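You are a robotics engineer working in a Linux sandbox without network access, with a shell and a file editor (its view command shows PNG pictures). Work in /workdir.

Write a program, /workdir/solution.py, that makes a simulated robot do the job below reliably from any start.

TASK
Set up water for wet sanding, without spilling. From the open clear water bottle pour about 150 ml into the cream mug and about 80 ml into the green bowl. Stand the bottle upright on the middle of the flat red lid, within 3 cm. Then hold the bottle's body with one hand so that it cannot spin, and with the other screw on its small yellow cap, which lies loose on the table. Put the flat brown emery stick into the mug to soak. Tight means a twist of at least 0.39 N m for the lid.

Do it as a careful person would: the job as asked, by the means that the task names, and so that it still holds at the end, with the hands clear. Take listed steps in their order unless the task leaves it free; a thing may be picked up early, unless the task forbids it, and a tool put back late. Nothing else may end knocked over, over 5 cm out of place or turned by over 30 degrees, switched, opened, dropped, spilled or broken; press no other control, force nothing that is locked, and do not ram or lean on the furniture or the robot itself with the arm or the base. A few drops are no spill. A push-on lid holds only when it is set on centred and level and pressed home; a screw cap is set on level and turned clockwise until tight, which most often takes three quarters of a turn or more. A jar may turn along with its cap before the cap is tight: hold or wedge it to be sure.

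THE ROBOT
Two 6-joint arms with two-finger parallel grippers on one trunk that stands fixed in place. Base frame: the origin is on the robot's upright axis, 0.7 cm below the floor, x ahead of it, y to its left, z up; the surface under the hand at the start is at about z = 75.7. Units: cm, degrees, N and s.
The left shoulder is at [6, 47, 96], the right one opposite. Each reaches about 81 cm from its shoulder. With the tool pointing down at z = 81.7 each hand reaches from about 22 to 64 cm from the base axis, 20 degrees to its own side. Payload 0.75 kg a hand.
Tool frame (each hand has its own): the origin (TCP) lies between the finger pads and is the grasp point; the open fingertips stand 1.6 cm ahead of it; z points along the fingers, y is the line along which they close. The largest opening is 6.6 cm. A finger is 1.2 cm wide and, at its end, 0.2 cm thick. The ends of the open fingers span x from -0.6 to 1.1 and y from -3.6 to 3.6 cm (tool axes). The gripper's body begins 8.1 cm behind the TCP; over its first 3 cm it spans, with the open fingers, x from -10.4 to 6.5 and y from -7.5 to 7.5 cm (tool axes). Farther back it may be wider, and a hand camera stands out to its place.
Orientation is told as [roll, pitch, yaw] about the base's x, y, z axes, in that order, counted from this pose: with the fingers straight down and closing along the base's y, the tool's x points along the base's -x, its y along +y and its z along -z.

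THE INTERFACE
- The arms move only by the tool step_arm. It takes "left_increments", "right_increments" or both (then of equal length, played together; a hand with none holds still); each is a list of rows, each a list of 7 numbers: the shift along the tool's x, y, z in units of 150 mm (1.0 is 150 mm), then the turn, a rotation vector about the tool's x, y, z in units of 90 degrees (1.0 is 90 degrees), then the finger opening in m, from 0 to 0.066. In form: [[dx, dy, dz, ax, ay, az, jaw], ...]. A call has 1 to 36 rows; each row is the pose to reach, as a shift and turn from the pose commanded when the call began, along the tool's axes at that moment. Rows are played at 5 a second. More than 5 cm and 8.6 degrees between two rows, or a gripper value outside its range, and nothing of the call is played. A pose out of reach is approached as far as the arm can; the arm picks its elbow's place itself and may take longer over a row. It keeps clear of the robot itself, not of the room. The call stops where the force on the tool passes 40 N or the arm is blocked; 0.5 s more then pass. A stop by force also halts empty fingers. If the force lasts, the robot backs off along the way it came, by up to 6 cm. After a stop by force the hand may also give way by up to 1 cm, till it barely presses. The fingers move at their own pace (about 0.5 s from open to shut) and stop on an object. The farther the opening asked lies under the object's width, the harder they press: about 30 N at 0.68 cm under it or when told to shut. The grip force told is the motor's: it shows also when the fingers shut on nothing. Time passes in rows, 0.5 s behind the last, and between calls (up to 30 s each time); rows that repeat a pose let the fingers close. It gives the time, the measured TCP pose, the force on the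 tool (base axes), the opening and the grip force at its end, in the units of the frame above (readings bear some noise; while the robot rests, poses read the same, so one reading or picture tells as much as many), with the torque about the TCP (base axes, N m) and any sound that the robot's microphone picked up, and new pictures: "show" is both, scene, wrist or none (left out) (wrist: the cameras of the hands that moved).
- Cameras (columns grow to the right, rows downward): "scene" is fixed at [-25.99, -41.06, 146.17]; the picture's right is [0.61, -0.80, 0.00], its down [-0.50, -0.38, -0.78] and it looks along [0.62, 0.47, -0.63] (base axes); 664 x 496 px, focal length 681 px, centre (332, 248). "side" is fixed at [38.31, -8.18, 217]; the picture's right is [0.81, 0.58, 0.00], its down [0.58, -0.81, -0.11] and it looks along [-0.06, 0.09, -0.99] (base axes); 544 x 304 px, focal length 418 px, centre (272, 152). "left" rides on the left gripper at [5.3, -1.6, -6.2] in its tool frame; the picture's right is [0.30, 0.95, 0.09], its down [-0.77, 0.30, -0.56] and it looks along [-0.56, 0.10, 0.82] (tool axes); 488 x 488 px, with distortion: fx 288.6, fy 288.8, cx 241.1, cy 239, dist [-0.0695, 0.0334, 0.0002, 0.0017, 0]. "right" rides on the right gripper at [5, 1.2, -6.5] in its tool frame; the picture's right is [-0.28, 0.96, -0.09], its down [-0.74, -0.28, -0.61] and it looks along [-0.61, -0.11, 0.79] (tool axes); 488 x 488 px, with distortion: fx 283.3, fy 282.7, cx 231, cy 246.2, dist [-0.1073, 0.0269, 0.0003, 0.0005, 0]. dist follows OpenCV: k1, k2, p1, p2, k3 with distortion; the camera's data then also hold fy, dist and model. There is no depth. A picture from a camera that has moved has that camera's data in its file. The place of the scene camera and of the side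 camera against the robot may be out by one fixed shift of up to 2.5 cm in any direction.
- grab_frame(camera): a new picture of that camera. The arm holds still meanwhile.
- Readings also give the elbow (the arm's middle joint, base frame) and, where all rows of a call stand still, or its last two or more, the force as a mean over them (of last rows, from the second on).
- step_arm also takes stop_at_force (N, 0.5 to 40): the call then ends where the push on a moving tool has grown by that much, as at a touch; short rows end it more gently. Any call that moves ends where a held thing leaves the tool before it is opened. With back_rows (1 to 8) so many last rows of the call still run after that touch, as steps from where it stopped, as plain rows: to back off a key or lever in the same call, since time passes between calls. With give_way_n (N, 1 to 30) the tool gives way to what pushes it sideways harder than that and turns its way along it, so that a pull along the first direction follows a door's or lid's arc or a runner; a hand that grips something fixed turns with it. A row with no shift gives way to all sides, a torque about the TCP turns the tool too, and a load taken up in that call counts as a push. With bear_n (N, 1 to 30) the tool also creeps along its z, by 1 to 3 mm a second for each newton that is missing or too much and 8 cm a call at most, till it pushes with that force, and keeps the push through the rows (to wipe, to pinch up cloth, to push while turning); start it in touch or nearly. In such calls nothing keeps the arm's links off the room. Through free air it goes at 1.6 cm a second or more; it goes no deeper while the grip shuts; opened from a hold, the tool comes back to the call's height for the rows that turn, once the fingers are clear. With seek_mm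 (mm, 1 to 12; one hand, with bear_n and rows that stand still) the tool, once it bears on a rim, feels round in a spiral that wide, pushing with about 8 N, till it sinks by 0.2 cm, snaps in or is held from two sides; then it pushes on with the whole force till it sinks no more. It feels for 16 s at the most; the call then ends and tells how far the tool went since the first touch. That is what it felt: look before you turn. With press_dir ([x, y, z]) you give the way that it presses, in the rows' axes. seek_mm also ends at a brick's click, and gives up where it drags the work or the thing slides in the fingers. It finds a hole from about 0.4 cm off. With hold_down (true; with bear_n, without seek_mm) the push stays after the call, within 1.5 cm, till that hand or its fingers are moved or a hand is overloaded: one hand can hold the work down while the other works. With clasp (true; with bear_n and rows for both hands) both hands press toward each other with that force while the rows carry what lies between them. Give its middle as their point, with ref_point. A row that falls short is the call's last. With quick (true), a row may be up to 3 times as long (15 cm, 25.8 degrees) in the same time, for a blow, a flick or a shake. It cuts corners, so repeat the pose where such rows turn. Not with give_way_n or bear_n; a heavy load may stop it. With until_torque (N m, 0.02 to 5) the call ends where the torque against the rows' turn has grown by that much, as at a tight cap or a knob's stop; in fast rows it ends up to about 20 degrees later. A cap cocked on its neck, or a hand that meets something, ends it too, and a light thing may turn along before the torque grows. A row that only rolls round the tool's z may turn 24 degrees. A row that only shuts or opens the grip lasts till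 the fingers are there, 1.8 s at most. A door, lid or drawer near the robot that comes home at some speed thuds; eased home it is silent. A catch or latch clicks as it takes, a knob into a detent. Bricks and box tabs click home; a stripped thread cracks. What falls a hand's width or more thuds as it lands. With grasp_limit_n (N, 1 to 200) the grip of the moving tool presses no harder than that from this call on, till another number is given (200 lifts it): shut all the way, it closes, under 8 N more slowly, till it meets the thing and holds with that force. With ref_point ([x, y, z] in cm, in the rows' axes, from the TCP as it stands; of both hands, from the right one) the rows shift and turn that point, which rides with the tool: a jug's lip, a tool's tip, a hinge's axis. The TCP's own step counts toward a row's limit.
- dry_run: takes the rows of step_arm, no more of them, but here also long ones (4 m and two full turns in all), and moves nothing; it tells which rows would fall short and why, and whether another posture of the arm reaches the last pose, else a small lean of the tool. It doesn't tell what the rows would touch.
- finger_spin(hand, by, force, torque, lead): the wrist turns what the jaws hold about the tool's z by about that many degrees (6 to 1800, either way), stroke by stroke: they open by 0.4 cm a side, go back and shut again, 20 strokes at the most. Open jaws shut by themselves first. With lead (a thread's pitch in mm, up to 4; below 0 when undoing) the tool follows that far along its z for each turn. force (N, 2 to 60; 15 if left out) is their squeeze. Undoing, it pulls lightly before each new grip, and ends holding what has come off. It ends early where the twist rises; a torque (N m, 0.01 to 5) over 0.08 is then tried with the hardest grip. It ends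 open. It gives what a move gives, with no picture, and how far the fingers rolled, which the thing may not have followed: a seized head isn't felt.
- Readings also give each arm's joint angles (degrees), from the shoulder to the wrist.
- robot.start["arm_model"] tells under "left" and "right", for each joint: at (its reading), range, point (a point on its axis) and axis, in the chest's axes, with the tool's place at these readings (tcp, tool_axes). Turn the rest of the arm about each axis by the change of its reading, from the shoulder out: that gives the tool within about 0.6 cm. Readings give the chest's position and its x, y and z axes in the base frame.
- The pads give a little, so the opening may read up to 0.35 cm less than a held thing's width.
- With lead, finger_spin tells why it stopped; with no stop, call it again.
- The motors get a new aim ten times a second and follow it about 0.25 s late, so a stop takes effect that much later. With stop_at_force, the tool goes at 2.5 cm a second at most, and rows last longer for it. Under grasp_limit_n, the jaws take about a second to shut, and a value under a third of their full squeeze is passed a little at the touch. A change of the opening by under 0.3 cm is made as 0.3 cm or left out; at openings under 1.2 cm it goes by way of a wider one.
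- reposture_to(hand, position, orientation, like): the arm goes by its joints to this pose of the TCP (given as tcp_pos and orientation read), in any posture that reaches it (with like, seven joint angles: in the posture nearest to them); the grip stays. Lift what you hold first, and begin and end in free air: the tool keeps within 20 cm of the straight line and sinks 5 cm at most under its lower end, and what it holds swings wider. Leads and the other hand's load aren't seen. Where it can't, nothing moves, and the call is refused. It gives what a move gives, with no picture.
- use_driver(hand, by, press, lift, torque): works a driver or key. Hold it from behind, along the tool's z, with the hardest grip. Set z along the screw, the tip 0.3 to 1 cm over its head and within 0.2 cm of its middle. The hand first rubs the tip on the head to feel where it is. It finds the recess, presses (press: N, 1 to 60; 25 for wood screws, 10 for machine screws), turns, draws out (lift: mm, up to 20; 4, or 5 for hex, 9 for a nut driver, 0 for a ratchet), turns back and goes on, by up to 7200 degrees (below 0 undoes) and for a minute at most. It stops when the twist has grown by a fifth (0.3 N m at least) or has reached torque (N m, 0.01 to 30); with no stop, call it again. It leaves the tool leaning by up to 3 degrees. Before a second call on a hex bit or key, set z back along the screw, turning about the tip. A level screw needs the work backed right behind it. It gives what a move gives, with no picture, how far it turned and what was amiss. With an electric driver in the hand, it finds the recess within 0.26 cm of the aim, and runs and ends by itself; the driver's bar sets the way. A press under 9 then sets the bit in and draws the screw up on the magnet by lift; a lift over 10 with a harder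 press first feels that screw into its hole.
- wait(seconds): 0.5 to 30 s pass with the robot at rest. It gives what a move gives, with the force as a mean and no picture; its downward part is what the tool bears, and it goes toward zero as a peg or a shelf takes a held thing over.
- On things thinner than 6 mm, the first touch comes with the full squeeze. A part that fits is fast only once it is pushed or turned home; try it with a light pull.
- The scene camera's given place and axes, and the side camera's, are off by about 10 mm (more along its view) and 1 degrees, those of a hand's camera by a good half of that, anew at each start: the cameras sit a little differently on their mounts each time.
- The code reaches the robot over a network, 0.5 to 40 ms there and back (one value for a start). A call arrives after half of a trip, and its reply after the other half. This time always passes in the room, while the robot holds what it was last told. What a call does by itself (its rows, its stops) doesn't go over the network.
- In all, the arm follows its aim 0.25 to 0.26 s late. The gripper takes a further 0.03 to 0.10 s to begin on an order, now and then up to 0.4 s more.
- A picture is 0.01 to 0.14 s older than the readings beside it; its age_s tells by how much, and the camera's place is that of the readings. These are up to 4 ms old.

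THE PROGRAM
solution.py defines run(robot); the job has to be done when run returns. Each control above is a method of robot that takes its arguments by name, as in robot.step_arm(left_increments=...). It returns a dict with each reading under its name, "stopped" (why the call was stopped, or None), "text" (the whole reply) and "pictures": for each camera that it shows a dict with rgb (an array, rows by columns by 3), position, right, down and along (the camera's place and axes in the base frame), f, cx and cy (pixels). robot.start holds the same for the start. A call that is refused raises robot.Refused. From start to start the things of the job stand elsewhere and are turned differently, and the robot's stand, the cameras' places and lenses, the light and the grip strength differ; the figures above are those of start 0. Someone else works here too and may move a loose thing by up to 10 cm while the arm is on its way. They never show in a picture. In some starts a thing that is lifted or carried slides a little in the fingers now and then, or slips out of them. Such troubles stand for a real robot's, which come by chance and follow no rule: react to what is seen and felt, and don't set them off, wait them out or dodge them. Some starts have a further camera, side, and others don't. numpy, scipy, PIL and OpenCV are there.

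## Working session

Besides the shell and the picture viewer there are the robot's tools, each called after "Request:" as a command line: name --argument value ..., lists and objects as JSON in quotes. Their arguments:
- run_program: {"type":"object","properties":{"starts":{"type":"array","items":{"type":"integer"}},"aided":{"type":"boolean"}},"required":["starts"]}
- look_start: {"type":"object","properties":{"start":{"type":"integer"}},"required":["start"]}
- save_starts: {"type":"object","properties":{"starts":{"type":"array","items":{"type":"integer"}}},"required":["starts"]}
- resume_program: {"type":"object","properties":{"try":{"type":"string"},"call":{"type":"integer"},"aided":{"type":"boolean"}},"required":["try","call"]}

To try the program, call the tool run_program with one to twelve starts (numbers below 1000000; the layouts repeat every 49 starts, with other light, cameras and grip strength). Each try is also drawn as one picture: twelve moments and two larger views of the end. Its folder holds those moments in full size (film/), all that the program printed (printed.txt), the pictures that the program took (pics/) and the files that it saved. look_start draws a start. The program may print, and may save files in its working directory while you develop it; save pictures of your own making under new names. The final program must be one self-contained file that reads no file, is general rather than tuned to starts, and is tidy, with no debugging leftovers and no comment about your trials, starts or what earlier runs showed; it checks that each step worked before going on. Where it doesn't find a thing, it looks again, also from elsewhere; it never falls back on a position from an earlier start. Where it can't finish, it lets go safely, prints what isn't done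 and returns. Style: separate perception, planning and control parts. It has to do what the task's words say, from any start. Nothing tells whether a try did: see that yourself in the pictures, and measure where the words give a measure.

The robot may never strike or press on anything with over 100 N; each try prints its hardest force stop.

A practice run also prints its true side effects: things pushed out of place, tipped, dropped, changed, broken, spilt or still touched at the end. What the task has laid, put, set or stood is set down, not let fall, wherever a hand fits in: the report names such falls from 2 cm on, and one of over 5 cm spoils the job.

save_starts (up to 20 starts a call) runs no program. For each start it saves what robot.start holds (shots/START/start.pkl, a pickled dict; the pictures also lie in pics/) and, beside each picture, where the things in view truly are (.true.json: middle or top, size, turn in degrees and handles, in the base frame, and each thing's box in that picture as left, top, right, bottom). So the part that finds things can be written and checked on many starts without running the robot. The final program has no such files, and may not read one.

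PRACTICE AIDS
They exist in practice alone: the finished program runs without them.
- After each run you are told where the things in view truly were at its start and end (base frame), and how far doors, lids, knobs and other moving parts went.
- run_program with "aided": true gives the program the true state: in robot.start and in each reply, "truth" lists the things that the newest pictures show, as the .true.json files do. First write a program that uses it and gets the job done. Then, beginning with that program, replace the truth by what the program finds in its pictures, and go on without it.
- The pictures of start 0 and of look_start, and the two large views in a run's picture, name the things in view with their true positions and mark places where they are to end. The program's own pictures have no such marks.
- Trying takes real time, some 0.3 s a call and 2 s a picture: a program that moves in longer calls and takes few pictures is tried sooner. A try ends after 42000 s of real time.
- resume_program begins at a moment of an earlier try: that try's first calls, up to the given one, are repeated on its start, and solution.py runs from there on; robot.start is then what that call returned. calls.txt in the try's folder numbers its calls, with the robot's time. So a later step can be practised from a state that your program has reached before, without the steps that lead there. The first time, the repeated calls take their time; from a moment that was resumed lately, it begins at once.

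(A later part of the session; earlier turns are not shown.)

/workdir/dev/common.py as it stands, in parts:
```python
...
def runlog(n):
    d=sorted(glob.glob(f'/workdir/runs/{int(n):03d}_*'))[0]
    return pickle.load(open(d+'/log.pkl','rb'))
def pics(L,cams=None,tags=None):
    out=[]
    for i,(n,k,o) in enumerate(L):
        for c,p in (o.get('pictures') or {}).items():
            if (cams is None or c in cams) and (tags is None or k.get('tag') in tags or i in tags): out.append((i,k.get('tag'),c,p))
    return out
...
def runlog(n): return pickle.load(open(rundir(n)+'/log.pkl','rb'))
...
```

```bash
cd /workdir && cat src/20_pictures.py
```

```text
# ---------------------------------------------------------------- perception: single pictures

FINGER_EDGES = np.array([[[1.535, 1.731, -2.0], [0.787, 0.216, 1.6]],
                         [[0.45, 0.0, 1.646], [-0.45, 0.0, 1.646]],
                         [[-0.228, 0.0, 1.6], [-1.501, 0.345, -2.0]]])
FINGER_CORNERS = np.array([[0.8, 0.22, 1.65], [0.8, 0, 1.65], [-0.6, 0, 1.65],
                           [-2.6, 0.6, -5], [-2.6, 3, -4], [1.6, 1.9, -2.4]])

# Each tint is 1 on its thing and 0 around it; r, g and b are logarithms, counted from the cloth's colour.
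TINTS = {
    "red": lambda r, g, b: ramp(r - g, 0, 0.8) * ramp(g - b, 0.5, 0.3),
    "green": lambda r, g, b: ramp(g - np.maximum(r, b - 0.05), 0, 0.3),
    "yellow": lambda r, g, b: ramp(g - b, 0, 0.8) * ramp(r - g, -0.25, -0.1),
    "pale yellow": lambda r, g, b: ramp(g - b, 0, 0.4) * ramp(r - g, -0.25, -0.1),
    "cream": lambda r, g, b: ramp(g - b, 0, 0.15),
    "shaded cream": lambda r, g, b: ramp(g - b, 0, 0.12) * (0.6 + 1.2 * ramp(g, 0.3, -0.9)),
    "tan": lambda r, g, b: ramp(r - b, 0.1, 0.45) * ramp(g - b, 0.05, 0.25),
    "brown": lambda r, g, b: ramp(b, 0, -0.8),
    "cloth": lambda r, g, b: ramp(r - g, -0.09, -0.03) * ramp(r - g, 0.3, 0.2) * ramp(abs(g - b), 0.14, 0.06) * (g > -1),
    "black": lambda r, g, b: ramp(g, 0, -1.6),
}


class Picture:
    """A picture with its lens and the best known pose of its camera."""

    def __init__(self, source, data, readings, cloth=None):
        self.source, self.rgb = source, np.ascontiguousarray(data["rgb"], np.uint8)
        self.size = np.array(self.rgb.shape[1::-1])
        self.focal = np.array([data["f"], data.get("fy", data["f"])])
        self.centre = np.array([data["cx"], data["cy"]])
        self.distortion = np.array(data.get("dist", np.zeros(5)), float)
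        axes = np.array([data["right"], data["down"], data["along"]]).T
        self.frame = pose(data["position"], Rotation.from_matrix(axes).as_matrix())
        self.hidden = np.zeros(self.rgb.shape[:2], np.uint8)
        self.joints = read_joints(readings, source) if source in MIRROR else np.zeros(6)
        self.jaw = readings.get(source + "_opening")
        self.cloth = self.bright_colour()
        if cloth is not None:
            self.cloth = cloth * self.cloth.mean() / cloth.mean()
        self.tints = {}

    def bright_colour(self):
        pixels = self.rgb[::2, ::2].reshape(-1, 3)
        dimmest = pixels.min(axis=1)
        bright = pixels[dimmest >= np.percentile(dimmest, 75)]
        unclipped = bright[bright.max(axis=1) < 250]
        return np.median(unclipped if len(unclipped) > 800 else bright, axis=0) + 1

    def logarithms(self):
        smooth = cv2.GaussianBlur(self.rgb.astype(np.float32), (0, 0), 0.7)
        return np.moveaxis(np.log(smooth / np.float32(self.cloth) + 0.08), 2, 0)

    def tint(self, colour):
        if colour not in self.tints:
            self.tints[colour] = TINTS[colour](*self.logarithms())
        return self.tints[colour]

    def project(self, points):
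        """Pixels of points; those far outside the view are kept just off the picture."""
        local = (points - self.frame[:3, 3]) @ self.frame[:3, :3]
        depth = np.maximum(local[..., 2], norm(local[..., :2], axis=-1) / 1.9 + 1e-6)
        x, y = local[..., 0] / depth, local[..., 1] / depth
        k1, k2, p1, p2, k3 = self.distortion
        r = x * x + y * y
        gain = 1 + r * (k1 + r * (k2 + r * k3))
        bent = [x * gain + 2 * p1 * x * y + p2 * (r + 2 * x * x), y * gain + 2 * p2 * x * y + p1 * (r + 2 * y * y)]
        return np.stack(bent, axis=-1) * self.focal + self.centre

    def on_plane(self, pixels, height):
        """Where the rays of the pixels meet a level plane; very far off if they do not."""
        lens = np.array([[self.focal[0], 0, self.centre[0]], [0, self.focal[1], self.centre[1]], [0, 0, 1]])
        flat = cv2.undistortPoints(np.asarray(pixels, float).reshape(-1, 1, 2), lens, self.distortion)[:, 0]
        rays = np.c_[flat, np.ones(len(flat))] @ self.frame[:3, :3].T
        length = (height - self.frame[2, 3]) / (rays[:, 2:] + 1e-9)
        return self.frame[:3, 3] + rays * np.where(length > 0, length, 1e4)

    def scale(self, point):
        """Pixels per centimetre at a point."""
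        return self.focal[0] / norm(point - self.frame[:3, 3])

    def pixels_for(self, length, frame):
        return int(np.clip(length * self.scale(frame[:3, 3]), 4, 36))

    def shows(self, pixels):
        inside = ((pixels >= 3) & (pixels < self.size - 3)).all(axis=-1)
        column, row = np.moveaxis(np.clip(pixels, 0, self.size - 1).astype(int), -1, 0)
        return inside & (self.hidden[row, column] == 0)

    def hide(self, points, border=4):
        corners = cv2.convexHull(self.project(points).astype(np.int32))
        cv2.fillConvexPoly(self.hidden, corners, 1)
        cv2.polylines(self.hidden, [corners], True, 1, 2 * border)


def read_joints(readings, side):
    return np.delete(np.array(readings[side + "_joint angles"], float), 2)


def read_tool(readings, side):
    axes = Rotation.from_euler("xyz", readings[side + "_orientation"], degrees=True).as_matrix()
    return pose(readings[side + "_tcp_pos"], axes @ TOOL_DOWN)


def sample(image, pixels):
    column, row = np.moveaxis(pixels.astype(np.float32), -1, 0)
    return cv2.remap(image, column, row, cv2.INTER_LINEAR, borderMode=cv2.BORDER_REPLICATE).astype(float)


def slopes(image, pixels, normals, reach, blur):
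    """How fast an image changes on short lines through the pixels, scaled to the height of a step."""
    steps = np.arange(-reach - 2, reach + 2.1, 0.5)
    values = sample(image, pixels[:, None] + steps[:, None] * normals[:, None])
    return steps[4:-4], ndimage.gaussian_filter1d(values, 2 * blur, axis=1, order=1)[:, 4:-4] * 5 * blur


def peaks(steps, values):
    k = np.clip(values.argmax(axis=1), 1, len(steps) - 2)
    before, top, after = (values[np.arange(len(k)), k + i] for i in (-1, 0, 1))
    part = (before - after) / (2 * np.minimum(before - 2 * top + after, -1e-9))
    return steps[k] + np.clip(part, -1, 1) * (steps[1] - steps[0]), top


def silhouette(picture, frame, body, count):
    """Points on the outline of a convex body, and the outward directions there in the picture."""
    pixels = picture.project(carry(frame, body))
    first = cv2.convexHull(pixels.astype(np.float32), returnPoints=False)[:, 0]
    second = np.roll(first, -1)
    sides = pixels[second] - pixels[first]
    lengths = norm(sides, axis=1) + 1e-9
    ends = np.cumsum(lengths)
    along = (np.arange(count) + 0.5) / count * ends[-1]
    k = np.searchsorted(ends, along)
    part = ((ends[k] - along) / lengths[k])[:, None]
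    return body[first[k]] * part + body[second[k]] * (1 - part), sides[k, ::-1] * [1, -1] / lengths[k, None]


class Shape:
    """The convex part of a thing that is traced in pictures, with its origin `lift` over the thing's foot.

    Of a hollow thing only the near side is traced, and its `mouth` if it has one.
    """

    def __init__(self, colour, layers, long=False, hollow=False, mouth=None, seed=None, handle=None):
        points = np.vstack(layers)
        self.lift = (points[:, 2].min() + points[:, 2].max()) / 2
        self.points, self.mouth, self.handle = (
            None if part is None else np.array(part) - self.lift * EZ for part in (points, mouth, handle))
        self.colour, self.seed, self.long, self.hollow = colour, seed or colour, long, hollow
        self.spread = np.array([5, 5, 1, 2, 2, 20 if long else 0.01])

    def outline(self, picture, frame):
        points, normals = silhouette(picture, frame, self.points, 48)
        if self.hollow:
            toward = unit(carry(inv(frame), picture.frame[:3, 3]) - points)
            near = (unit(points * [1, 1, 0]) * toward).sum(axis=1) > -0.25
            points, normals = points[near], normals[near]
        if self.mouth is None:
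            return points, normals
        return map(np.vstack, zip((points, normals), silhouette(picture, frame, self.mouth, 40)))


class Fingers:
    """The edges of the fingers, in the tool's frame, as their own hand's camera sees them."""

    colour, long, spread = "black", False, np.array([0.5, 0.5, 0.5, 0.7, 0.7, 0.7])

    def __init__(self, jaw):
        points = np.vstack([np.linspace(a, b, n + 2)[1:-1] for (a, b), n in zip(FINGER_EDGES, (20, 8, 20))])
        ways = np.repeat(FINGER_EDGES[:, 1] - FINGER_EDGES[:, 0], (20, 8, 20), axis=0)
        points = points + EY * jaw / 2
        self.points, self.ways = np.vstack([points, points * [1, -1, 1]]), np.vstack([ways, ways * [-1, 1, -1]])

    def outline(self, picture, frame):
        here, there = picture.project(carry(frame, np.stack([self.points, self.points + self.ways * 1e-3])))
        return self.points, unit(there - here)[:, ::-1] * [-1, 1]


SHAPES = {
    "lid": Shape("red", [rounded_box(8.45, 2.3, 0.3, 0.1), rounded_box(8.5, 4.8, 3.1, 1.0),
                         rounded_box(8.47, 4.87, 3.0, 2.5)], long=True),
    "bowl": Shape("green", [circle(3.65, 0.3), circle(6.18, 3.7), circle(6.18, 4.15)]),
    "mug": Shape("shaded cream", [circle(3.8, 0.2), circle(3.9, 9.4)], hollow=True, mouth=circle(3.55, 9.4),
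                 seed="cream", handle=[[4.8, 0, 8.0], [6.0, 0, 7.9], [7.0, 0, 6.7], [7.1, 0, 5.4], [6.4, 0, 3.9]]),
    "cap": Shape("yellow", [circle(1.45, 0.1), circle(1.45, 1.3)]),
    "bottle": Shape("pale yellow", [circle(1.6, 19.65), circle(1.6, 20.05)], hollow=True),
    "stick": Shape("brown", [rounded_box(8.0, 0.88, 0.02, z) for z in (0.0, 0.9)], long=True, seed="tan",
                   handle=[[x, 0, 0.9] for x in range(2, 8)]),
}


class Sighting:
    """A shape fitted to the edges of one picture, starting from a guess of its pose."""

    def __init__(self, picture, shape, guess, reach):
        self.picture, self.shape, self.frame = picture, shape, guess
        self.fit = self.cover = 0.0
        self.slide(reach)
        anchor = self.frame
        for step in [step for step in (20, 12, 8, 5) if step < 0.8 * reach] + [4, 3, 2, 2]:
            if not self.refine(step, anchor):
                self.fit = self.cover = 0.0
                break
        self.in_camera = inv(picture.frame) @ self.frame

    @property
    def place(self):
        """The pose in the base frame, by what is now known of the camera."""
        return self.picture.frame @ self.in_camera

    @property
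    def good(self):
        return self.fit > 0.45 and self.cover > 0.3

    def distance(self, point):
        """How far off a point lies; the line of sight, which one picture tells poorly, counts less."""
        middle = self.in_camera[:3, 3]
        offset = carry(inv(self.picture.frame), point) - middle
        return norm(offset - 0.6 * (offset @ unit(middle)) * unit(middle))

    def edges(self, reach):
        points, normals = self.shape.outline(self.picture, self.frame)
        pixels = self.picture.project(carry(self.frame, points))
        steps, rises = slopes(self.picture.tint(self.shape.colour), pixels, normals, reach, 1.2)
        return points, normals, pixels, steps, -rises

    def slide(self, reach):
        """Shift the guess across the view to where its outline meets the most edges."""
        _, normals, pixels, steps, drops = self.edges(reach)
        drops = ndimage.maximum_filter1d(np.clip(drops, 0, 0.6), 1 + int(reach) // 3, axis=1)
        grid = np.arange(-int(reach), int(reach) + 1)
        shifts = np.stack(np.meshgrid(grid, grid), axis=-1).reshape(-1, 2)
        shifts = shifts[norm(shifts, axis=1) <= reach]
        k = np.clip(np.round((shifts @ normals.T - steps[0]) * 2).astype(int), 0, len(steps) - 1)
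        votes = (drops[np.arange(len(drops)), k] * self.picture.shows(pixels + shifts[:, None])).sum(axis=1)
        best = shifts[np.argmax(votes * (1 - 0.15 * norm(shifts, axis=1) / reach))]
        camera = self.picture.frame
        depth = (self.frame[:3, 3] - camera[:3, 3]) @ camera[:3, 2]
        self.frame = shifted(self.frame, camera[:3, :2] @ (best / self.picture.focal) * depth)

    def refine(self, reach, anchor):
        points, normals, pixels, steps, drops = self.edges(reach)
        offsets, strength = peaks(steps, drops * (1 - 0.3 * (steps / reach) ** 2))
        found = pixels + offsets[:, None] * normals
        steps, changes = slopes(self.picture.rgb, found, normals, 2, 0.6)
        found = found + peaks(steps, norm(changes, axis=2))[0][:, None] * normals
        shown = self.picture.shows(found)
        valid = shown & (strength > 0.15)
        if valid.sum() < 8:
            return False
        for _ in range(2):
            nudged = self.frame @ small_pose(np.vstack([np.zeros(6), np.eye(6) * 1e-3]))
            gaps = ((self.picture.project(carry(nudged, points)) - found) * normals).sum(axis=-1)
            weights = np.sqrt(valid / (1 + (gaps[0] / (0.25 * reach)) ** 2))
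            self.equations = np.c_[(gaps[1:] - gaps[0]).T * 1e3, gaps[0]] * weights[:, None]
            prior = np.c_[np.eye(6), small_vector(inv(anchor) @ self.frame)] * (reach / self.shape.spread)[:, None]
            both = np.vstack([self.equations, prior])
            change = -np.linalg.lstsq(both[:, :6], both[:, 6], rcond=None)[0]
            self.frame = self.frame @ small_pose(change)
            self.equations[:, 6] += self.equations[:, :6] @ change
        matched = (valid & (np.abs(gaps[0]) < 0.8 + 0.015 * self.picture.scale(self.frame[:3, 3]))).sum()
        self.fit, self.cover = matched / shown.sum(), matched / len(points)
        return True

    def constraint(self, floor):
        """Six linear equations in the shape's offset from this fit, which trust it no further than `floor`."""
        rows = np.linalg.qr(self.equations, mode="r")[:6]
        blur = rows[:, :6] * floor
        return np.linalg.solve(np.linalg.cholesky(np.eye(6) + blur @ blur.T), rows)


def blobs(picture, shape, height, level):
    """Middle, long direction and relative size of each patch of the shape's colour, laid out at its height."""
    mask = ((picture.tint(shape.seed) > level) & (picture.hidden == 0)).astype(np.uint8)
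    mask = cv2.morphologyEx(mask, cv2.MORPH_CLOSE, np.ones((3, 3), np.uint8))
    for contour in cv2.findContours(mask, cv2.RETR_LIST, cv2.CHAIN_APPROX_SIMPLE)[0]:
        hull = cv2.convexHull(contour)
        moments = cv2.moments(hull)
        if moments["m00"] < 20 or cv2.contourArea(contour, True) > 0:
            continue
        middle = picture.on_plane([moments["m10"] / moments["m00"], moments["m01"] / moments["m00"]], height)[0]
        if middle[0] > 12 and np.hypot(middle[0], max(abs(middle[1]) - 45, 0)) < 90:
            rim = picture.on_plane(hull[:, 0], height)[:, :2]
            _, (length, width), yaw = cv2.minAreaRect(rim.astype(np.float32))
            frame = pose(middle, turn(EZ, (yaw if length > width else yaw + 90) if shape.long else 0.0))
            whole = cv2.convexHull(picture.project(carry(frame, shape.points)).astype(np.float32))
            yield frame, moments["m00"] / max(cv2.contourArea(whole), 1)


def search(picture, name, height):
    """Sightings at every place in the picture where the thing may be."""
    shape, guesses = SHAPES[name], []
    for level in (0.6, 0.25) if shape.hollow else (0.55,):
        for frame, size in blobs(picture, shape, height + shape.lift, level):
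            if (0.15 if name == "stick" else 0.3) < size < 3:
                for along in (-4, 0, 4) if name == "stick" else (0,):
                    guess = frame @ pose(EX * along)
                    if all(norm(guess[:3] - other[:3]) > 0.7 for other in guesses):
                        guesses.append(guess)
    found = [Sighting(picture, shape, guess, picture.pixels_for(2, guess)) for guess in guesses[:30]]
    return [sighting for sighting in found if sighting.good]
```

```bash
cd /workdir && cat src/30_world.py
```

```text
# ---------------------------------------------------------------- perception: the world from many pictures

GRID = np.dstack(np.mgrid[10:100, -105:105]).astype(float)


class Mark:
    """One resting place of a thing: x, y, height of its foot over the table, and yaw."""

    def __init__(self, name, where):
        self.name, self.where, self.sightings = name, np.array(where, float), []
        self.expected = self.where.copy()


class World:
    """Where the things are, found together with the errors of the cameras and of the arms' readings."""

    SOURCES = ("left", "right", "scene", "side")
    # Likely errors of a source: joint offsets, pose of the arm's base, pose of the camera on its mount.
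    ARM_ERRORS = [0.8, 0.8, 0.8, 2.5, 2.5, 2.5, 0.4, 0.4, 0.3, 0.35, 0.35, 0.01, 0.6, 0.6, 0.8, 0.7, 0.7, 0.7]
    FIXED_ERRORS = [1e-3] * 12 + [2.0, 2.0, 2.5, 1.2, 1.2, 1.2]
    POSTURE_ERRORS = [0.08, 0.08, 0.08, 0.25, 0.25, 0.25]
    SHAPE_ERRORS = np.array([0.04, 0.04, 0.04, 0.7, 0.7, 0.5])

    def __init__(self, start, kinematics):
        self.kinematics = kinematics
        self.mounts, self.cloths = {}, {}
        self.errors = np.zeros((len(self.SOURCES), 18))
        self.table = np.array([[NOMINAL_TABLE]])
        self.marks, self.places, self.fingers = [], {}, []
        self.slack, self.newest = {}, {}

    @property
    def table_height(self):
        return self.table[0, 0]

    def tool(self, side, joints):
        """The tool's true pose at these joint readings."""
        offsets, base, slack = self.arm_errors(side)
        return base @ self.kinematics[side].forward(joints + offsets) @ slack

    def arm_errors(self, side):
        errors, shoulder = self.errors[self.SOURCES.index(side)], self.kinematics[side].shoulder
        slack = self.slack.get(self.newest.get(side), np.zeros(6))
        return errors[:6], pose(shoulder) @ small_pose(errors[6:12]) @ pose(-shoulder), small_pose(slack)

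    def mount(self, source):
        return self.mounts[source] @ small_pose(self.errors[self.SOURCES.index(source), 12:])

    def holders(self, pictures, slack):
        """The pose of what carries the camera, for each of the pictures."""
        frames = np.tile(np.eye(4), (len(pictures), 1, 1))
        for side, arm in self.kinematics.items():
            own = [i for i, picture in enumerate(pictures) if picture.source == side]
            if own:
                offsets, base, _ = self.arm_errors(side)
                frames[own] = base @ arm.forward([pictures[i].joints + offsets for i in own]) @ small_pose(slack[own])
        return frames

    def develop(self, source, data, readings):
        """Turn a camera's reply into a picture that knows its pose and what its fingers hide."""
        picture = Picture(source, data, readings, self.cloths.get(source))
        holder = read_tool(readings, source) if source in MIRROR else np.eye(4)
        self.mounts.setdefault(source, inv(holder) @ picture.frame)
        self.newest[source] = picture
        holder = self.holders([picture], np.zeros((1, 6)))[0]
        picture.frame = holder @ self.mount(source)
        if source in MIRROR:
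            if not self.cloths:
                sighting = Sighting(picture, Fingers(picture.jaw), holder, 36)
                if sighting.fit > 0.6:
                    self.fingers.append(sighting)
                    holder = sighting.frame
            for sign in (1, -1):
                picture.hide(carry(holder, (FINGER_CORNERS + EY * picture.jaw / 2) * [1, sign, 1]))
        return picture

    def foot(self, name):
        x, y, height, _ = self.places[name].where
        return np.array([x, y, self.table_height + height])

    def frame(self, name):
        return pose(self.foot(name) + SHAPES[name].lift * EZ, turn(EZ, self.places[name].where[3]))

    def put(self, name, x, y, height=0.0, yaw=0.0):
        """Begin a new resting place, which pictures have yet to pin down."""
        self.places[name] = Mark(name, [x, y, height, yaw if SHAPES[name].long else 0.0])
        self.marks.append(self.places[name])

    def track(self, name, pictures, tolerance):
        """Sightings of a thing at the place where it is believed to be."""
        guess, found = self.frame(name), []
        for picture in pictures:
            if picture.shows(picture.project(carry(guess, SHAPES[name].points))).mean() > 0.35:
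                found.append(Sighting(picture, SHAPES[name], guess, picture.pixels_for(tolerance, guess)))
        return [s for s in found if s.good and s.distance(guess[:3, 3]) < tolerance]

    def discover(self, name, pictures, tolerance):
        """The best set of sightings, one to a picture, that agree on a place."""
        found = [s for picture in pictures for s in search(picture, name, self.table_height)]
        found = sorted((s for s in found if not self.explained(s)), key=lambda s: s.cover)
        groups = [list({s.picture: s for s in found if s.distance(seed.place[:3, 3]) < tolerance}.values())
                  for seed in found]
        return max(groups, key=support, default=[])

    def explained(self, sighting):
        """Whether another thing was sighted better at the same spot of the same picture."""
        ray = sighting.in_camera[:3, 3]
        return any(other.picture is sighting.picture and other.shape is not sighting.shape
                   and other.cover > sighting.cover - 0.1 and angle_between(ray, other.in_camera[:3, 3]) < 1
                   for mark in self.places.values() for other in mark.sightings)

    def observe(self, name, pictures, tolerance=1.2, needed=1.0):
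        """Add what the pictures show of a thing, which may have been moved. Tells whether they show it."""
        found = self.track(name, pictures, tolerance) if name in self.places else []
        if support(found) < needed:
            elsewhere = self.discover(name, pictures, tolerance)
            if support(elsewhere) >= needed:
                found, best = elsewhere, max(elsewhere, key=lambda s: s.cover).place
                self.put(name, *best[:2, 3], yaw=heading(best[:3, 0]))
        if found:
            mark = self.places[name]
            mark.sightings = [s for s in mark.sightings if s.picture not in pictures] + found
        return bool(found)

    def handle_heading(self, name, pictures):
        """The direction of the mug's handle, or of the stick's bare wooden end."""
        shape, frame = SHAPES[name], self.frame(name)
        turns = np.arange(0, 360, 180 if shape.long else 10)
        votes = np.zeros(len(turns))
        for sighting in self.places[name].sightings:
            picture = sighting.picture
            if picture in pictures:
                pixels = picture.project(carry(frame @ pose(axes=turn(EZ, turns)), shape.handle))
                tint = picture.tint(shape.seed).copy()
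                if shape.hollow:
                    body = cv2.convexHull(picture.project(carry(frame, shape.points)).astype(np.int32))
                    cv2.fillConvexPoly(tint, body, 0.3)
                votes += ((np.minimum(sample(tint, pixels), 0.8) - 0.3) * picture.shows(pixels)).sum(axis=1)
        return self.places[name].where[3] + turns[votes.argmax()]

    def adjust(self, rounds=3):
        """Robust least squares over all sightings so far."""
        marks = [mark for mark in self.marks if mark.sightings]
        sightings = [s for mark in marks for s in mark.sightings] + self.fingers
        if not marks:
            return
        pictures = list(dict.fromkeys(s.picture for s in sightings))
        view = np.array([pictures.index(s.picture) for s in sightings])
        source = np.array([self.SOURCES.index(s.picture.source) for s in sightings])
        owner = np.array([i for i, mark in enumerate(marks) for _ in mark.sightings] + [0] * len(self.fingers))
        things = len(sightings) - len(self.fingers)
        lifts = np.outer([s.shape.lift for s in sightings[:things]], EZ)
        where, expected = np.array([m.where for m in marks]), np.array([m.expected for m in marks])
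        slack = np.array([self.slack.get(picture, np.zeros(6)) for picture in pictures])
        yaws = np.array([heading(s.place[:3, 0]) for s in sightings[:things]])
        flips = 180 * np.round((yaws - where[owner[:things], 3]) / 180)
        seen = inv([s.in_camera for s in sightings])
        rules = np.array([s.constraint(self.SHAPE_ERRORS) for s in sightings])

        def misfits():
            frames = self.holders(pictures, slack)[view]
            mounts = np.array([self.mount(name) if name in self.mounts else np.eye(4) for name in self.SOURCES])
            cameras, at = frames @ mounts[source], where[owner[:things]]
            frames[:things] = pose(at[:, :3] + lifts + self.table_height * EZ, turn(EZ, at[:, 3] + flips))
            return np.einsum("nij,nj->ni", rules[..., :6], small_vector(seen @ inv(cameras) @ frames)) + rules[..., 6]

        raised = expected[:, 2:3] > 0
        solve_blocks(misfits, rounds, [
            (self.errors, source, 0, [self.ARM_ERRORS] * 2 + [self.FIXED_ERRORS] * 2),
            (slack, view, 0, self.POSTURE_ERRORS),
            (where, owner, expected, [5, 5, 0.03, 30] + raised * [0, 0, 0.1, 0]),
            (self.table, 0 * view, NOMINAL_TABLE, 2.0)])
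        for mark, values in zip(marks, where):
            mark.where = values
        self.slack = dict(zip(pictures, slack))
        self.place_cameras(pictures)

    def place_cameras(self, pictures):
        slack = np.array([self.slack.get(picture, np.zeros(6)) for picture in pictures])
        for picture, holder in zip(pictures, self.holders(pictures, slack)):
            picture.frame = holder @ self.mount(picture.source)

    def build(self, pictures):
        """Find all things afresh: the large ones first, which correct the cameras for the small ones."""
        self.marks, self.places = [], {}
        for names, tolerance in ((("lid", "bowl"), 8.0), (("mug", "cap"), 3.0), (SHAPES, 1.5), (SHAPES, 0.8)):
            for name in names:
                self.observe(name, pictures, tolerance)
            self.adjust(6)
            self.place_cameras(pictures)

    def bare_cloth(self, pictures):
        """Which cells of the table's plane are seen as uncovered cloth."""
        cells = np.dstack([GRID, np.full(GRID.shape[:2], self.table_height)])
        shown, bare = np.zeros((2,) + GRID.shape[:2])
        for picture in pictures:
            pixels = picture.project(cells)
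            visible = picture.shows(pixels)
            shown += visible
            bare += visible * sample(picture.tint("cloth"), pixels)
        return bare > np.maximum(0.3 * shown, 1.2)

    def learn_cloth(self, pictures):
        """Keep the cloth's colour in each camera, for pictures that show little of it."""
        for source in self.mounts:
            own = [picture for picture in pictures if picture.source == source]
            self.cloths[source] = np.median([unit(picture.cloth) for picture in own], axis=0)


def support(sightings):
    return sum(sighting.cover for sighting in sightings)


def solve_blocks(misfits, rounds, groups):
    """Gauss-Newton steps with outlier weights, changing the unknowns in place.

    A group is: unknowns (blocks by entries), the block that each misfit hangs on, expected values, likely errors.
    """
    for left in range(rounds, 0, -1):
        base, columns = misfits(), []
        for values, block, _, _ in groups:
            slope = np.zeros(base.shape + values.shape)
            for k in range(values.shape[1]):
                values[:, k] += 1e-4
                slope[np.arange(len(base)), :, block, k] = (misfits() - base) * 1e4
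                values[:, k] -= 1e-4
            columns.append(slope.reshape(base.shape + (-1,)))
        weights = 1 / np.sqrt(1 + (base**2).sum(axis=1, keepdims=True) / (9 * 4.0 ** max(left - 3, 0)))
        slope = (np.concatenate(columns, axis=2) * weights[..., None]).reshape(base.size, -1)
        stiffness = np.concatenate([np.broadcast_to(likely, v.shape).ravel() ** -2.0 for v, _, _, likely in groups])
        strain = np.concatenate([(values - expected).ravel() for values, _, expected, _ in groups])
        step = np.linalg.solve(slope.T @ slope + np.diag(stiffness),
                               slope.T @ (base * weights).ravel() + stiffness * strain)
        for values, _, _, _ in groups:
            values -= step[:values.size].reshape(values.shape)
            step = step[values.size:]
```

```bash
cd /workdir && cat dev/ylib.py dev/e7.py dev/common.py dev/p7.py dev/ed.py dev/mk.sh
```

```text
import pickle,time
np.set_printoptions(suppress=True,precision=2,linewidth=200)
CAL={'left':([0.95,0.62,0.05,-1.57,-2.17,-1.18],[-0.38,0.08,0.02,0.02,-0.52,0]),'right':([0.02,0.55,-0.12,0.03,1.27,-1.52],[0.41,-0.13,0.18,0.17,-0.17,0])}
PLAY=np.array([.07,1.0,.28,0.0,.1,.1])
class Link:
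    def __init__(s,robot):
        s.r=robot; s.last=robot.start; s.log=[('start',{},robot.start)]; s.truth={}; s.upd(robot.start)
    def upd(s,o):
        for t in o.get('truth') or []:
            n=t['name']
            if n=='lid': n='cap' if t['size'][0]<6 else 'lid'
            n={'water bottle':'bottle','emery stick':'stick'}.get(n,n)
            if n=='bowl' and n in s.truth and norm(np.subtract(t['centre'],s.truth[n]['centre']))>11: continue
            s.truth[n]=t
    def call(s,name,tag='',**k):
        t=time.time(); o=getattr(s.r,name)(**k); s.log.append((name,dict(k,tag=tag,real=time.time()-t),o)); s.upd(o)
        if 'left_tcp_pos' in o: s.last=o
        return o
    def grab(s,c,tag=''): return s.call('grab_frame',tag=tag,camera=c)
class A:
    def __init__(s,b,h):
        s.b=b; s.h=h; s.k=Kinematics(h,b.r.start); s.off=np.array(CAL[h][0]); s.base=pose(s.k.shoulder)@small_pose(np.array(CAL[h][1]))@pose(-s.k.shoulder)
        s.jaw=b.last[h+'_opening']; s.sync(); s.bias=np.zeros(6)
        if s.jaw<6.45: s.jaw=5.35
    def sync(s): s.cmd=s.q(); s.y=s.cmd.copy()
    def read(s): o=s.b.last; return pose(o[s.h+'_tcp_pos'],Rotation.from_euler('xyz',o[s.h+'_orientation'],degrees=True).as_matrix()@TOOL_DOWN)
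    def q(s): return np.delete(np.array(s.b.last[s.h+'_joint angles']),2)
    def T(s): return s.base@s.k.forward(s.q()+s.off)
    def ik(s,T,bend=None): return s.k.inverse(inv(s.base)@T,bend or np.sign(s.q()[4]+s.off[4]))-s.off
    def rep(s,tag,T):
        o=s.b.last;h=s.h;N=s.T()
        print(f"[{len(s.b.log)-1}] t={o['clock']} {tag} {h[0]} err={N[:3,3]-T[:3,3]} {turn_of(N[:3,:3]@T[:3,:3].T).round(1)} q={s.q().round()} b={s.bias.round(1)} F={o[h+'_wrist_force']} jaw={o[h+'_opening']} {o[h+'_finger_force']}",o['stopped'] or '')
    def goto(s,T,bend=None,tag='goto'):
        Q=[s.ik(T,b) for b in((1,-1) if bend is None else (bend,))]; q=min([q for q in Q if s.k.margin(q)>0],key=lambda q:abs(q[3]))
        s.joint(q); s.rep(tag,T)
    def joint(s,q):
        F=s.k.forward(q)
        s.b.call('reposture_to',hand=s.h,position=F[:3,3].tolist(),orientation=Rotation.from_matrix(F[:3,:3]@TOOL_DOWN).as_euler('xyz',degrees=True).tolist(),like=np.insert(q,2,0).tolist())
        s.y=np.clip(s.y,q-PLAY,q+PLAY); s.cmd=q; s.bias=s.y-s.q()
    def follow(s,P,tag='',jaw=None,hold=1,**k):
        if jaw is not None: s.jaw=jaw
        Q=s.ik(P); C=[]; y=s.y.copy(); c=s.cmd.copy()
        for q in Q+s.bias:
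            d=q-y; mv=np.abs(d)>.04; c=np.where(mv,q+np.sign(d)*PLAY,c); y=np.where(mv,q,y); C.append(c)
        C+=[c]*hold; show=k.pop('show',None)
        for i in range(0,len(C),36):
            part=np.array(C[i:i+36]); D=inv(s.k.forward(s.cmd))@s.k.forward(part)
            rows=np.c_[D[:,:3,3]/15,turn_of(D[:,:3,:3])/90,np.full(len(D),min(s.jaw/100,.066))].tolist()
            kk=dict(k,show=show) if show and i+36>=len(C) else k
            o=s.b.call('step_arm',tag=tag,**{s.h+'_increments':rows},**kk); s.cmd=part[-1]
            if o['stopped']: s.sync(); y=s.y; break
        s.y=y; s.bias=s.bias+np.array([1,1,1,.6,.6,.6])*(s.y-s.q()-s.bias); s.rep(tag,P[-1]); return o
    def line(s,T,v=2,w=5,**k): return s.follow(straight(s.T(),T,v,w),**k)
    def settle(s,T,n=3,tol=.12):
        for i in range(n):
            if norm(s.T()[:3,3]-T[:3,3])<tol: break
            s.line(T,tag='settle')
    def grip(s,jaw,tag='grip',n=4,**k):
        s.jaw=jaw; T=s.T(); s.b.call('step_arm',tag=tag,**{s.h+'_increments':[[0,0,0,0,0,0,min(jaw/100,.066)]]*n},**k); s.rep(tag,T)
    def look(s,target,az,pitch,roll,dist,aim=18):
        R=tool_axes(az,pitch,roll); d=R@unit([-np.sin(np.radians(aim)),-.15*MIRROR[s.h],np.cos(np.radians(aim))])
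        return pose(np.array(target)-d*dist-R@[5,1.4*MIRROR[s.h],-6.4],R)
def mugc(t):
    a=np.radians(t['yaw']); return np.array([*(np.array(t['centre'][:2])-1.9*np.array([np.cos(a),np.sin(a)])),t['foot_top_z'][1]])
def run(robot):
    b=Link(robot)
    try: main(b,A(b,'left'),A(b,'right'))
    except Exception:
        import traceback; print(traceback.format_exc())
    pickle.dump(b.log,open('log.pkl','wb')); print(' '*1500)
def main(b,o,l):
    t0=time.time()
    if abs(b.last['left_tcp_pos'][0]-26.74)<.02 and abs(b.last['right_tcp_pos'][0]-27.15)<.02 and abs(b.last['pictures']['left']['f']-288.6)<.2:
        z0=75.7; B=np.array([39,-1.1,z0])
        az=heading(B-l.k.shoulder); R=tool_axes(az,15)
        o.line(shifted(o.T(),[0,12,8])); l.line(shifted(l.T(),[0,0,5]))
        o.joint(np.array([0,-10,90,0,90,0.]))
        G=pose(B+[0,0,10],R); f=turn(EZ,az)@EX
        l.goto(shifted(G,-f*9+[0,0,10]),-1)
        l.line(shifted(G,-f*7+[0,0,7]),tag='pre')
        l.line(shifted(G,[0,0,7]),v=1,tag='in'); l.settle(shifted(G,[0,0,7]))
        l.line(G,v=.5,tag='down')
        l.grip(5.35)
        l.line(shifted(G,[0,0,10]),v=1,tag='lift')
        b.call('wait',seconds=.5)
        l.line(shifted(G,[0,-10,12]),v=1.5,tag='carry')
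        T0=l.T()
        for th in (15,30,45,55,62):
            l.line(pose(T0[:3,3],turn(f,-th)@T0[:3,:3]),w=5,tag=f't{th}')
            if b.log[-1][1]['real']>15: break
        b.call('wait',seconds=.5)
        for i,(n,k,r) in enumerate(b.log): print(i,n,k.get('tag'),r.get('clock'),round(k.get('real',0),1))
    else:
        for i in range(5): b.call('wait',seconds=5)
    print('TIME',round(t0%10000),round(time.time()%10000))
import pickle, json, glob, numpy as np, cv2
def load(s):
    st=pickle.load(open(f'/workdir/shots/{s}/start.pkl','rb'))
    tr={}
    other={}
    for f in glob.glob(f'/workdir/shots/{s}/pics/*.true.json'):
        for t in json.load(open(f))['things']:
            n=t['name']
            if n=='lid': n='cap' if t['size'][0]<6 else 'lid'
            n={'water bottle':'bottle','emery stick':'stick'}.get(n,n)
            if n=='bowl' and n in tr and tr[n]['centre'][0]<t['centre'][0]-3: continue
            if n in('cap','lid','bottle','stick','mug','bowl'): tr[n]=t
            else: other[(n,tuple(t['centre']))]=t
    return st,tr,list(other.values())
def sheet(ims,cols,path,scale=1):
    h=max(i.shape[0] for i in ims); w=max(i.shape[1] for i in ims)
    rows=(len(ims)+cols-1)//cols
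    S=np.zeros((rows*h,cols*w,3),np.uint8)
    for k,i in enumerate(ims):
        if i.ndim==2: i=np.dstack([i]*3)
        S[k//cols*h:k//cols*h+i.shape[0],k%cols*w:k%cols*w+i.shape[1]]=i
    if scale!=1: S=cv2.resize(S,None,fx=scale,fy=scale,interpolation=cv2.INTER_AREA if scale<1 else cv2.INTER_CUBIC)
    cv2.imwrite(path,S[:,:,::-1])
def runlog(n):
    d=sorted(glob.glob(f'/workdir/runs/{int(n):03d}_*'))[0]
    return pickle.load(open(d+'/log.pkl','rb'))
def pics(L,cams=None,tags=None):
    out=[]
    for i,(n,k,o) in enumerate(L):
        for c,p in (o.get('pictures') or {}).items():
            if (cams is None or c in cams) and (tags is None or k.get('tag') in tags or i in tags): out.append((i,k.get('tag'),c,p))
    return out
def lab(im,t):
    im=np.ascontiguousarray(im).copy(); cv2.putText(im,t,(3,14),0,.5,(0,0,0),3); cv2.putText(im,t,(3,14),0,.5,(255,255,0),1); return im
def truth(o):
    T={}
    for t in o.get('truth') or []:
        n=t['name']
        if n=='lid': n='cap' if t['size'][0]<6 else 'lid'
        T[{'water bottle':'bottle','emery stick':'stick'}.get(n,n)]=t
    return T
from scipy.spatial.transform import Rotation as Rot
from scipy.optimize import least_squares
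np.set_printoptions(suppress=True,precision=2,linewidth=200)
class Cam:
    def __init__(s,p):
        s.p=np.array(p['position'],float); s.R=Rot.from_matrix(np.array([p['right'],p['down'],p['along']]).T).as_matrix()
        s.f=np.array([p['f'],p.get('fy',p['f'])]); s.c=np.array([p['cx'],p['cy']]); s.d=np.array(p.get('dist',np.zeros(5)),float); s.rgb=p['rgb']
    def moved(s,x):
        import copy; c=copy.copy(s); c.p=s.p+x[:3]; c.R=Rot.from_rotvec(x[3:6],degrees=True).as_matrix()@s.R; return c
    def proj(s,P):
        Q=(np.asarray(P,float)-s.p)@s.R; x=Q[...,0]/Q[...,2]; y=Q[...,1]/Q[...,2]; r=x*x+y*y; k1,k2,p1,p2,k3=s.d
        g=1+k1*r+k2*r*r+k3*r**3
        return np.stack([x*g+2*p1*x*y+p2*(r+2*x*x),y*g+p1*(r+2*y*y)+2*p2*x*y],-1)*s.f+s.c
    def ray(s,uv):
        K=np.array([[s.f[0],0,s.c[0]],[0,s.f[1],s.c[1]],[0,0,1]])
        n=cv2.undistortPoints(np.asarray(uv,float).reshape(-1,1,2),K,s.d).reshape(-1,2)
        d=np.c_[n,np.ones(len(n))]@s.R.T; return d/np.linalg.norm(d,axis=1)[:,None]
def corners(t):
    c=np.array(t['centre']); c[2]=np.mean(t['foot_top_z']); S=np.array([[a,b,d] for a in(-1,1) for b in(-1,1) for d in (-1,1)])*np.array(t['size'])/2
    return c+S@Rot.from_euler('z',t['yaw'],degrees=True).as_matrix().T
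def circle(c,r,n=60,R=np.eye(3)):
    a=np.linspace(0,2*np.pi,n,endpoint=False); return np.asarray(c)+np.c_[r*np.cos(a),r*np.sin(a),0*a]@R.T
def truecam(s,c):
    st=pickle.load(open(f'/workdir/shots/{s}/start.pkl','rb')); C=Cam(st['pictures'][c]); H,W=C.rgb.shape[:2]
    T=[t for t in json.load(open(f'/workdir/shots/{s}/pics/000_{c}.true.json'))['things'] if 'box' in t and t.get('tilt')==0]
    def res(x):
        r=[]
        for t in T:
            u=C.moved(x).proj(corners(t)); b=np.r_[u.min(0),u.max(0)]; B=np.array(t['box'])
            ok=(B>0)&(B<np.array([W,H,W,H])-1); r+=list((b-B)[ok])
        return np.r_[r,x*0.1]
    f=least_squares(res,np.zeros(6),loss='soft_l1')
    return C,f.x,np.sqrt(np.mean(f.fun**2)),len(f.fun)-6
def mugc(t):
    a=np.radians(t['yaw']); return np.array(t['centre'][:2])-1.9*np.array([np.cos(a),np.sin(a)])
def rrect(a,b,r,n=12):
    P=[]
    for k,(sx,sy) in enumerate([(1,1),(-1,1),(-1,-1),(1,-1)]):
        t=np.linspace(0,np.pi/2,n)+k*np.pi/2; P.append(np.c_[sx*(a-r)+r*np.cos(t),sy*(b-r)+r*np.sin(t),0*t])
    return np.vstack(P)
def curves(t):
    n=t['name']; c=np.array(t['centre']); z0,z1=t['foot_top_z']; R=Rot.from_euler('z',t['yaw'],degrees=True).as_matrix()
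    at=lambda z:np.array([c[0],c[1],z])
    if n=='water bottle': return [circle(at(z0),2.8),circle(at(z0+6.5),3.2),circle(at(z0+12.3),3.2),circle(at(z0+19.6),1.6),circle(at(z1),1.3)]
    if n=='mug':
        m=mugc(t); return [circle([*m,z0],3.8),circle([*m,z1],3.9),np.array([at(z0+5.5)+R@[5.8,.5,0],at(z0+5.5)+R@[5.8,-.5,0]])]
    if n=='bowl': return [circle(at(z1),6.2),circle(at(z0),3.5)]
    if n=='lid' and t['size'][0]<6: return [circle(at(z0),1.6),circle(at(z1),1.6)]
    if n=='lid': return [at(z)+rrect(8.5,4.9,2.5)@R.T for z in (z0,z1)]
    if n=='emery stick': return [at(z)+rrect(8,.9,.01)@R.T for z in (z0,z1)]
    return [corners0(t)]
corners0=corners
def corners(t):
    P=np.vstack(curves(t)); lo,hi=P.min(0),P.max(0)
    return np.array([[a,b,d] for a in(lo[0],hi[0]) for b in(lo[1],hi[1]) for d in (lo[2],hi[2])])
def draw(im,C,cs,col=(0,255,255),k=1,closed=True):
    for P in cs:
        if ((P-C.p)@C.R[:,2]).min()<1: continue
        u=(C.proj(P)+0.5)*k-0.5
        if np.abs(u).max()<5000: cv2.polylines(im,[np.round(u*16).astype(np.int32)],closed,col,1,cv2.LINE_AA,4)
    return im
def up(im,k): return cv2.resize(im,None,fx=k,fy=k,interpolation=cv2.INTER_CUBIC)
def rundir(n):
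    n=str(n); a,_,b=n.partition('_')
    return sorted(glob.glob(f'/workdir/runs/{int(a):03d}_start{b or "*"}*' if not b else f'/workdir/runs/{int(a):03d}_start{b}'))[0]
def runlog(n): return pickle.load(open(rundir(n)+'/log.pkl','rb'))
from xlib import rpy2R
def toolcam(o,h,p=None):
    C=Cam(p or o['pictures'][h]); R=rpy2R(o[h+'_orientation']); t=np.array(o[h+'_tcp_pos'])
    C.p=R.T@(C.p-t); C.R=R.T@C.R; return C
def state(L,i):
    while 'left_tcp_pos' not in L[i][2]: i-=1
    return L[i][2]
import sys,time,warnings; warnings.simplefilter('ignore')
from common import load,mugc,sheet,lab,pickle,runlog,pics,state
from sol import *
ims=[]
for r in('7_0','7_4','7_7'):
    L=runlog(r); st=L[0][2]; W=World(st,{h:Kinematics(h,st) for h in MIRROR}); A=pics(L)
    P=[W.develop(c,d,state(L,i)) for i,t,c,d in A[:4]+A[4::3]]; W.build(P)
    cells=np.dstack([GRID,np.full(GRID.shape[:2],W.table_height)]); S=[]
    for p in P:
        px=p.project(cells); v=sample(np.ascontiguousarray(np.moveaxis(p.logarithms(),0,2)),px); v=np.dstack([v[...,0]-v[...,1],v[...,1]-v[...,2],v[...,1]]); v[~p.shows(px)]=np.nan; S.append(v)
    M=np.nan_to_num(np.nanmedian(S,0))[::-1,::-1]
    for k,g in enumerate((900,900,150)): ims.append(cv2.resize(np.clip(128+M[...,k]*g,0,255).astype(np.uint8),None,fx=3,fy=3,interpolation=0))
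sheet(ims,3,'../tmp/a.png')
class F:
    def __init__(s,n):
        import glob; s.p=glob.glob(f'/workdir/src/{n}*')[0]; s.s=open(s.p).read()
    def __enter__(s): return s
    def __exit__(s,t,*a):
        if t is None: open(s.p,'w').write(s.s)
    def __call__(s,a,b,n=1):
        assert s.s.count(a)>=1,('missing',a)
        assert n==0 or s.s.count(a)==n,('count',s.s.count(a),a)
        s.s=s.s.replace(a,b)
    def span(s,a,z,b):
        i=s.s.index(a); j=s.s.index(z,i+1) if z else len(s.s); s.s=s.s[:i]+b+s.s[j:]
#!/bin/sh
cat /workdir/src/*.py > /workdir/dev/sol.py
```

View /workdir/start0/pics/000_scene.png

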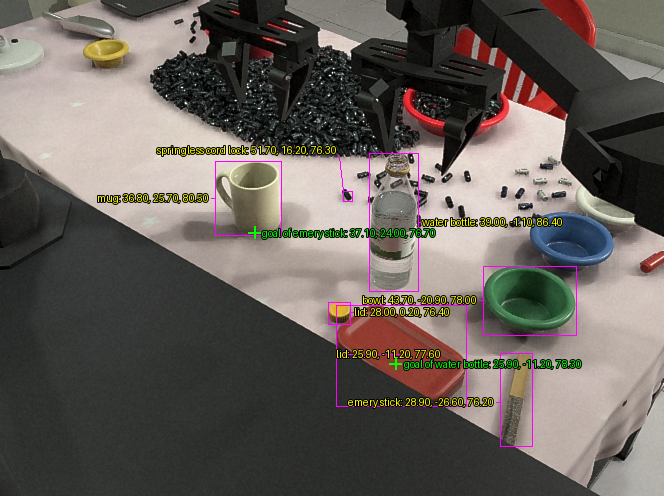

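```bash
cd /workdir && cat dev/e6.py; cat dev/sh.py; ls runs runs/010_start0 runs/010_start0/pics; cat runs/010_start0/printed.txt | cut -c1-220
```

```text
def main(b,o,l):
    z0=75.7; B=np.array([39,-1.1,z0]); M=np.array([37.16,23.83,85.2])
    az=heading(B-l.k.shoulder); R=tool_axes(az,15); G=pose(B+[0,0,10],R)
    H=inv(G)@pose(B,turn(EZ,az))
    def P(th):
        Rb=turn(EZ,psi)@turn(EY,th); up=np.interp(th,[0,45,70,80],[20,12,5,3]); back=np.interp(th,[0,45,72],[14,9,1])
        lip=M+[0,0,up]-back*(turn(EZ,psi)@EX)
        return pose(lip-Rb@[1.1,0,21.3],Rb@turn(EZ,phi))@inv(H)
    psi=111; phi=-70
    l.follow(np.array([P(t) for t in np.arange(79,44,-1.5)]),tag='back')
    b.grab('left','t45')
    b.call('wait',seconds=3)
    l.line(shifted(G,[0,-5,12]),v=1.5,w=3,show='wrist',tag='upright')
    b.call('wait',seconds=5)
    b.call('wait',seconds=5)
    for az_,p,r,d in ((-35,50,180,18),(-35,35,180,16),(-35,70,180,18),(10,45,180,16),(-80,45,180,16)):
        try:
            o.goto(o.look(M+[0,0,-2],az_,p,r,d)); b.grab('left',f'm{az_},{p}')
        except Exception as e: print(e)
    o.joint(np.array([60,-20,120,0,40,0.]))
    c=carry(l.T()@H,[0,0,10])
    o.goto(o.look(c,-58,15,0,24)); b.grab('left','b0')
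    T0=l.T()
    for th in (25,45,60):
        Rr=turn(turn(EZ,-58)@EX,th)
        l.line(pose(T0[:3,3],Rr@T0[:3,:3]),w=3,hold=8); b.grab('left',f'b{th}'); print(b.truth['bottle'])
    for i,(n,k,r) in enumerate(b.log): print(i,n,k.get('tag'),r['clock'],round(k.get('real',0),1))
import sys
from common import *
L=runlog(sys.argv[1]); cams=sys.argv[2].split(',') if sys.argv[2]!='all' else None
tags=[int(t) if t.isdigit() else t for t in sys.argv[3].split(',')] if len(sys.argv)>3 and sys.argv[3]!='all' else None
cols=int(sys.argv[4]) if len(sys.argv)>4 else 4
sc=float(sys.argv[5]) if len(sys.argv)>5 else 1
sheet([lab(p['rgb'],f'{i} {t} {c}') for i,t,c,p in pics(L,cams,tags)],cols,'/workdir/tmp/a.png',sc)
runs:
004_start0
005_start0
006_start0
007_start0
007_start4
007_start7
008_start0
009_start0
010_start0
011_start0
011_start147
011_start196
011_start245
011_start49
011_start98

runs/010_start0:
calls.txt
film
film.png
log.pkl
pics
printed.txt
solution.py

runs/010_start0/pics:
064_left.json
064_left.png
066_right.json
066_right.png
073_left.json
073_left.png
077_left.json
077_left.png
081_left.json
081_left.png
083_left.json
083_left.png
085_left.json
085_left.png
087_left.json
087_left.png
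[1] t=69.6 back r err=[-2.24  4.95 -3.93] [-31.4 -10.9   0.3] q=[  73.   67.   39.  108.  -61. -165.] b=[0. 0. 0. 0. 0. 0.] F=[-5.5, -23.1, -0.9] jaw=5.7 14.7 stopped in row 4 (right hand): the force on the tool passed i
[4] t=74.1 upright r err=[  2.04  17.23 -14.65] [-69.6 -33.2  -9.5] q=[  73.   66.   45.  107.  -59. -160.] b=[0. 0. 0. 0. 0. 0.] F=[-6.9, -26.2, 2.4] jaw=5.68 14.8 stopped in row 3 (right hand): the force on the tool pa
[7] t=88.4 goto l err=[-0.4   0.14 -0.33] [ 2.8 -1.4 -3.8] q=[ 33. -17. 148.   6.  11. 171.] b=[-0.3 -0.8 -0.5  1.2  0.2  3.4] F=[-2.6, 11.6, 2.9] jaw=6.6 0.1 
min() iterable argument is empty
min() iterable argument is empty
it found no way there; nothing moved
[9] t=90.6 goto l err=[-0.46  0.03 -0.37] [ 0.5  0.7 -0.1] q=[  5.   5. 132.  65.  51.  61.] b=[-0.2 -1.  -0.4  0.4  0.2 -0.2] F=[-12.3, -0.4, 2.5] jaw=6.6 0.1 
[12] t=95.9 goto l err=[ 0.12 -0.11 -0.07] [ 0.3 -0.  -0.1] q=[ 25.  27. 158. -30. -77.  -1.] b=[-0.1 -0.9  0.1 -0.1 -0.5  0.1] F=[5.4, -4.5, 7.7] jaw=6.6 0.1 
[14] t=98.0  r err=[ 0.01 -0.09 -0.27] [-2.3  5.4  0.1] q=[  74.   70.   49.   83.  -64. -133.] b=[ 0.2  2.8 -2.2 -3.4 -2.   2.5] F=[2.2, 4.0, 1.2] jaw=5.68 15.2 
{'name': 'water bottle', 'centre': [40.4, 11.5, 83.1], 'size': [6.4, 6.4, 21.3], 'yaw': -132.0, 'tilt': 71, 'foot_top_z': [75.8, 90.4]}
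[16] t=98.8  r err=[-0.02 -0.16 -0.57] [-12.9  22.4   0.3] q=[  74.   71.   50.   83.  -64. -132.] b=[ -0.2  21.  -24.3 -15.6  -9.5   9.9] F=[1.2, 1.9, 1.0] jaw=5.68 14.6 
{'name': 'water bottle', 'centre': [40.3, 11.4, 82.8], 'size': [6.4, 6.4, 21.3], 'yaw': -132.0, 'tilt': 71, 'foot_top_z': [75.5, 90.1]}
[18] t=99.9  r err=[-0.3  -0.95 -1.1 ] [-18.4  36.8   1.1] q=[  74.   69.   54.   83.  -63. -128.] b=[ -1.9  48.6 -64.  -28.5 -16.6  12.4] F=[13.9, 24.7, 4.4] jaw=5.68 14.3 
{'name': 'water bottle', 'centre': [40.0, 10.6, 82.3], 'size': [6.4, 6.4, 21.3], 'yaw': -132.0, 'tilt': 68, 'foot_top_z': [74.6, 90.1]}
0 start None 68.3 0
1 step_arm back 69.6 91.7
Traceback (most recent call last):
  File "solution.py", line 216, in run
    try: main(b,A(b,'left'),A(b,'right'))
         ~~~~^^^^^^^^^^^^^^^^^^^^^^^^^^^^
  File "solution.py", line 246, in main
    for i,(n,k,r) in enumerate(b.log): print(i,n,k.get('tag'),r['clock'],round(k.get('real',0),1))
                                                              ~^^^^^^^^^
KeyError: 'clock'

                                                                                                                                                                                                                            
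```

```bash
cd /workdir/dev && python3 -c "
from common import *
for r in (8,9,10):
    L=runlog(r); print(r,[(i,t,c) for i,t,c,p in pics(L)])
"; python3 sh.py 9 right all 4 0.7
```

```text
8 [(0, None, 'scene'), (0, None, 'right'), (0, None, 'left'), (0, None, 'side'), (4, 'pre', 'left'), (5, 'in', 'left'), (6, 'down', 'left'), (7, 'down', 'left'), (8, 'down', 'left'), (9, 'grip', 'left'), (10, 'lift', 'left')]
9 [(0, None, 'scene'), (0, None, 'right'), (0, None, 'left'), (0, None, 'side'), (5, 'pre', 'right'), (6, 'in', 'right'), (10, 'down', 'right'), (11, 'down', 'right'), (12, 'down', 'right'), (13, 'grip', 'right'), (14, 'lift', 'right'), (17, 'tilt', 'scene'), (17, 'tilt', 'right'), (19, 't60', 'left'), (20, 't63', 'right'), (21, 't63', 'left'), (22, 't66', 'right'), (23, 't66', 'left'), (24, 't68', 'right'), (25, 't68', 'left'), (26, 't70', 'right'), (27, 't70', 'left'), (28, 't72', 'right'), (29, 't72', 'left'), (30, 't73', 'right'), (31, 't73', 'left'), (32, 't74', 'right'), (33, 't74', 'left'), (34, 't75', 'right'), (35, 't75', 'left'), (36, 't76', 'right'), (37, 't76', 'left'), (38, 't77', 'right'), (39, 't77', 'left'), (40, 't78', 'right'), (41, 't78', 'left'), (42, 't79', 'right'), (43, 't79', 'left'), (44, 't80', 'right'), (45, 't80', 'left'), (47, 'wait', 'left'), (49, 'wait', 'left'), (51, 'wait', 'left'), (52, '', 'scene'), (53, '', 'side'), (54, 'back', 'scene'), (54, 'back', 'right'), (55, 'back', 'left')]
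10 [(2, 't45', 'left'), (4, 'upright', 'right'), (8, 'm-35,50', 'left'), (10, 'm-80,45', 'left'), (13, 'b0', 'left'), (15, 'b25', 'left'), (17, 'b45', 'left'), (19, 'b60', 'left')]
```

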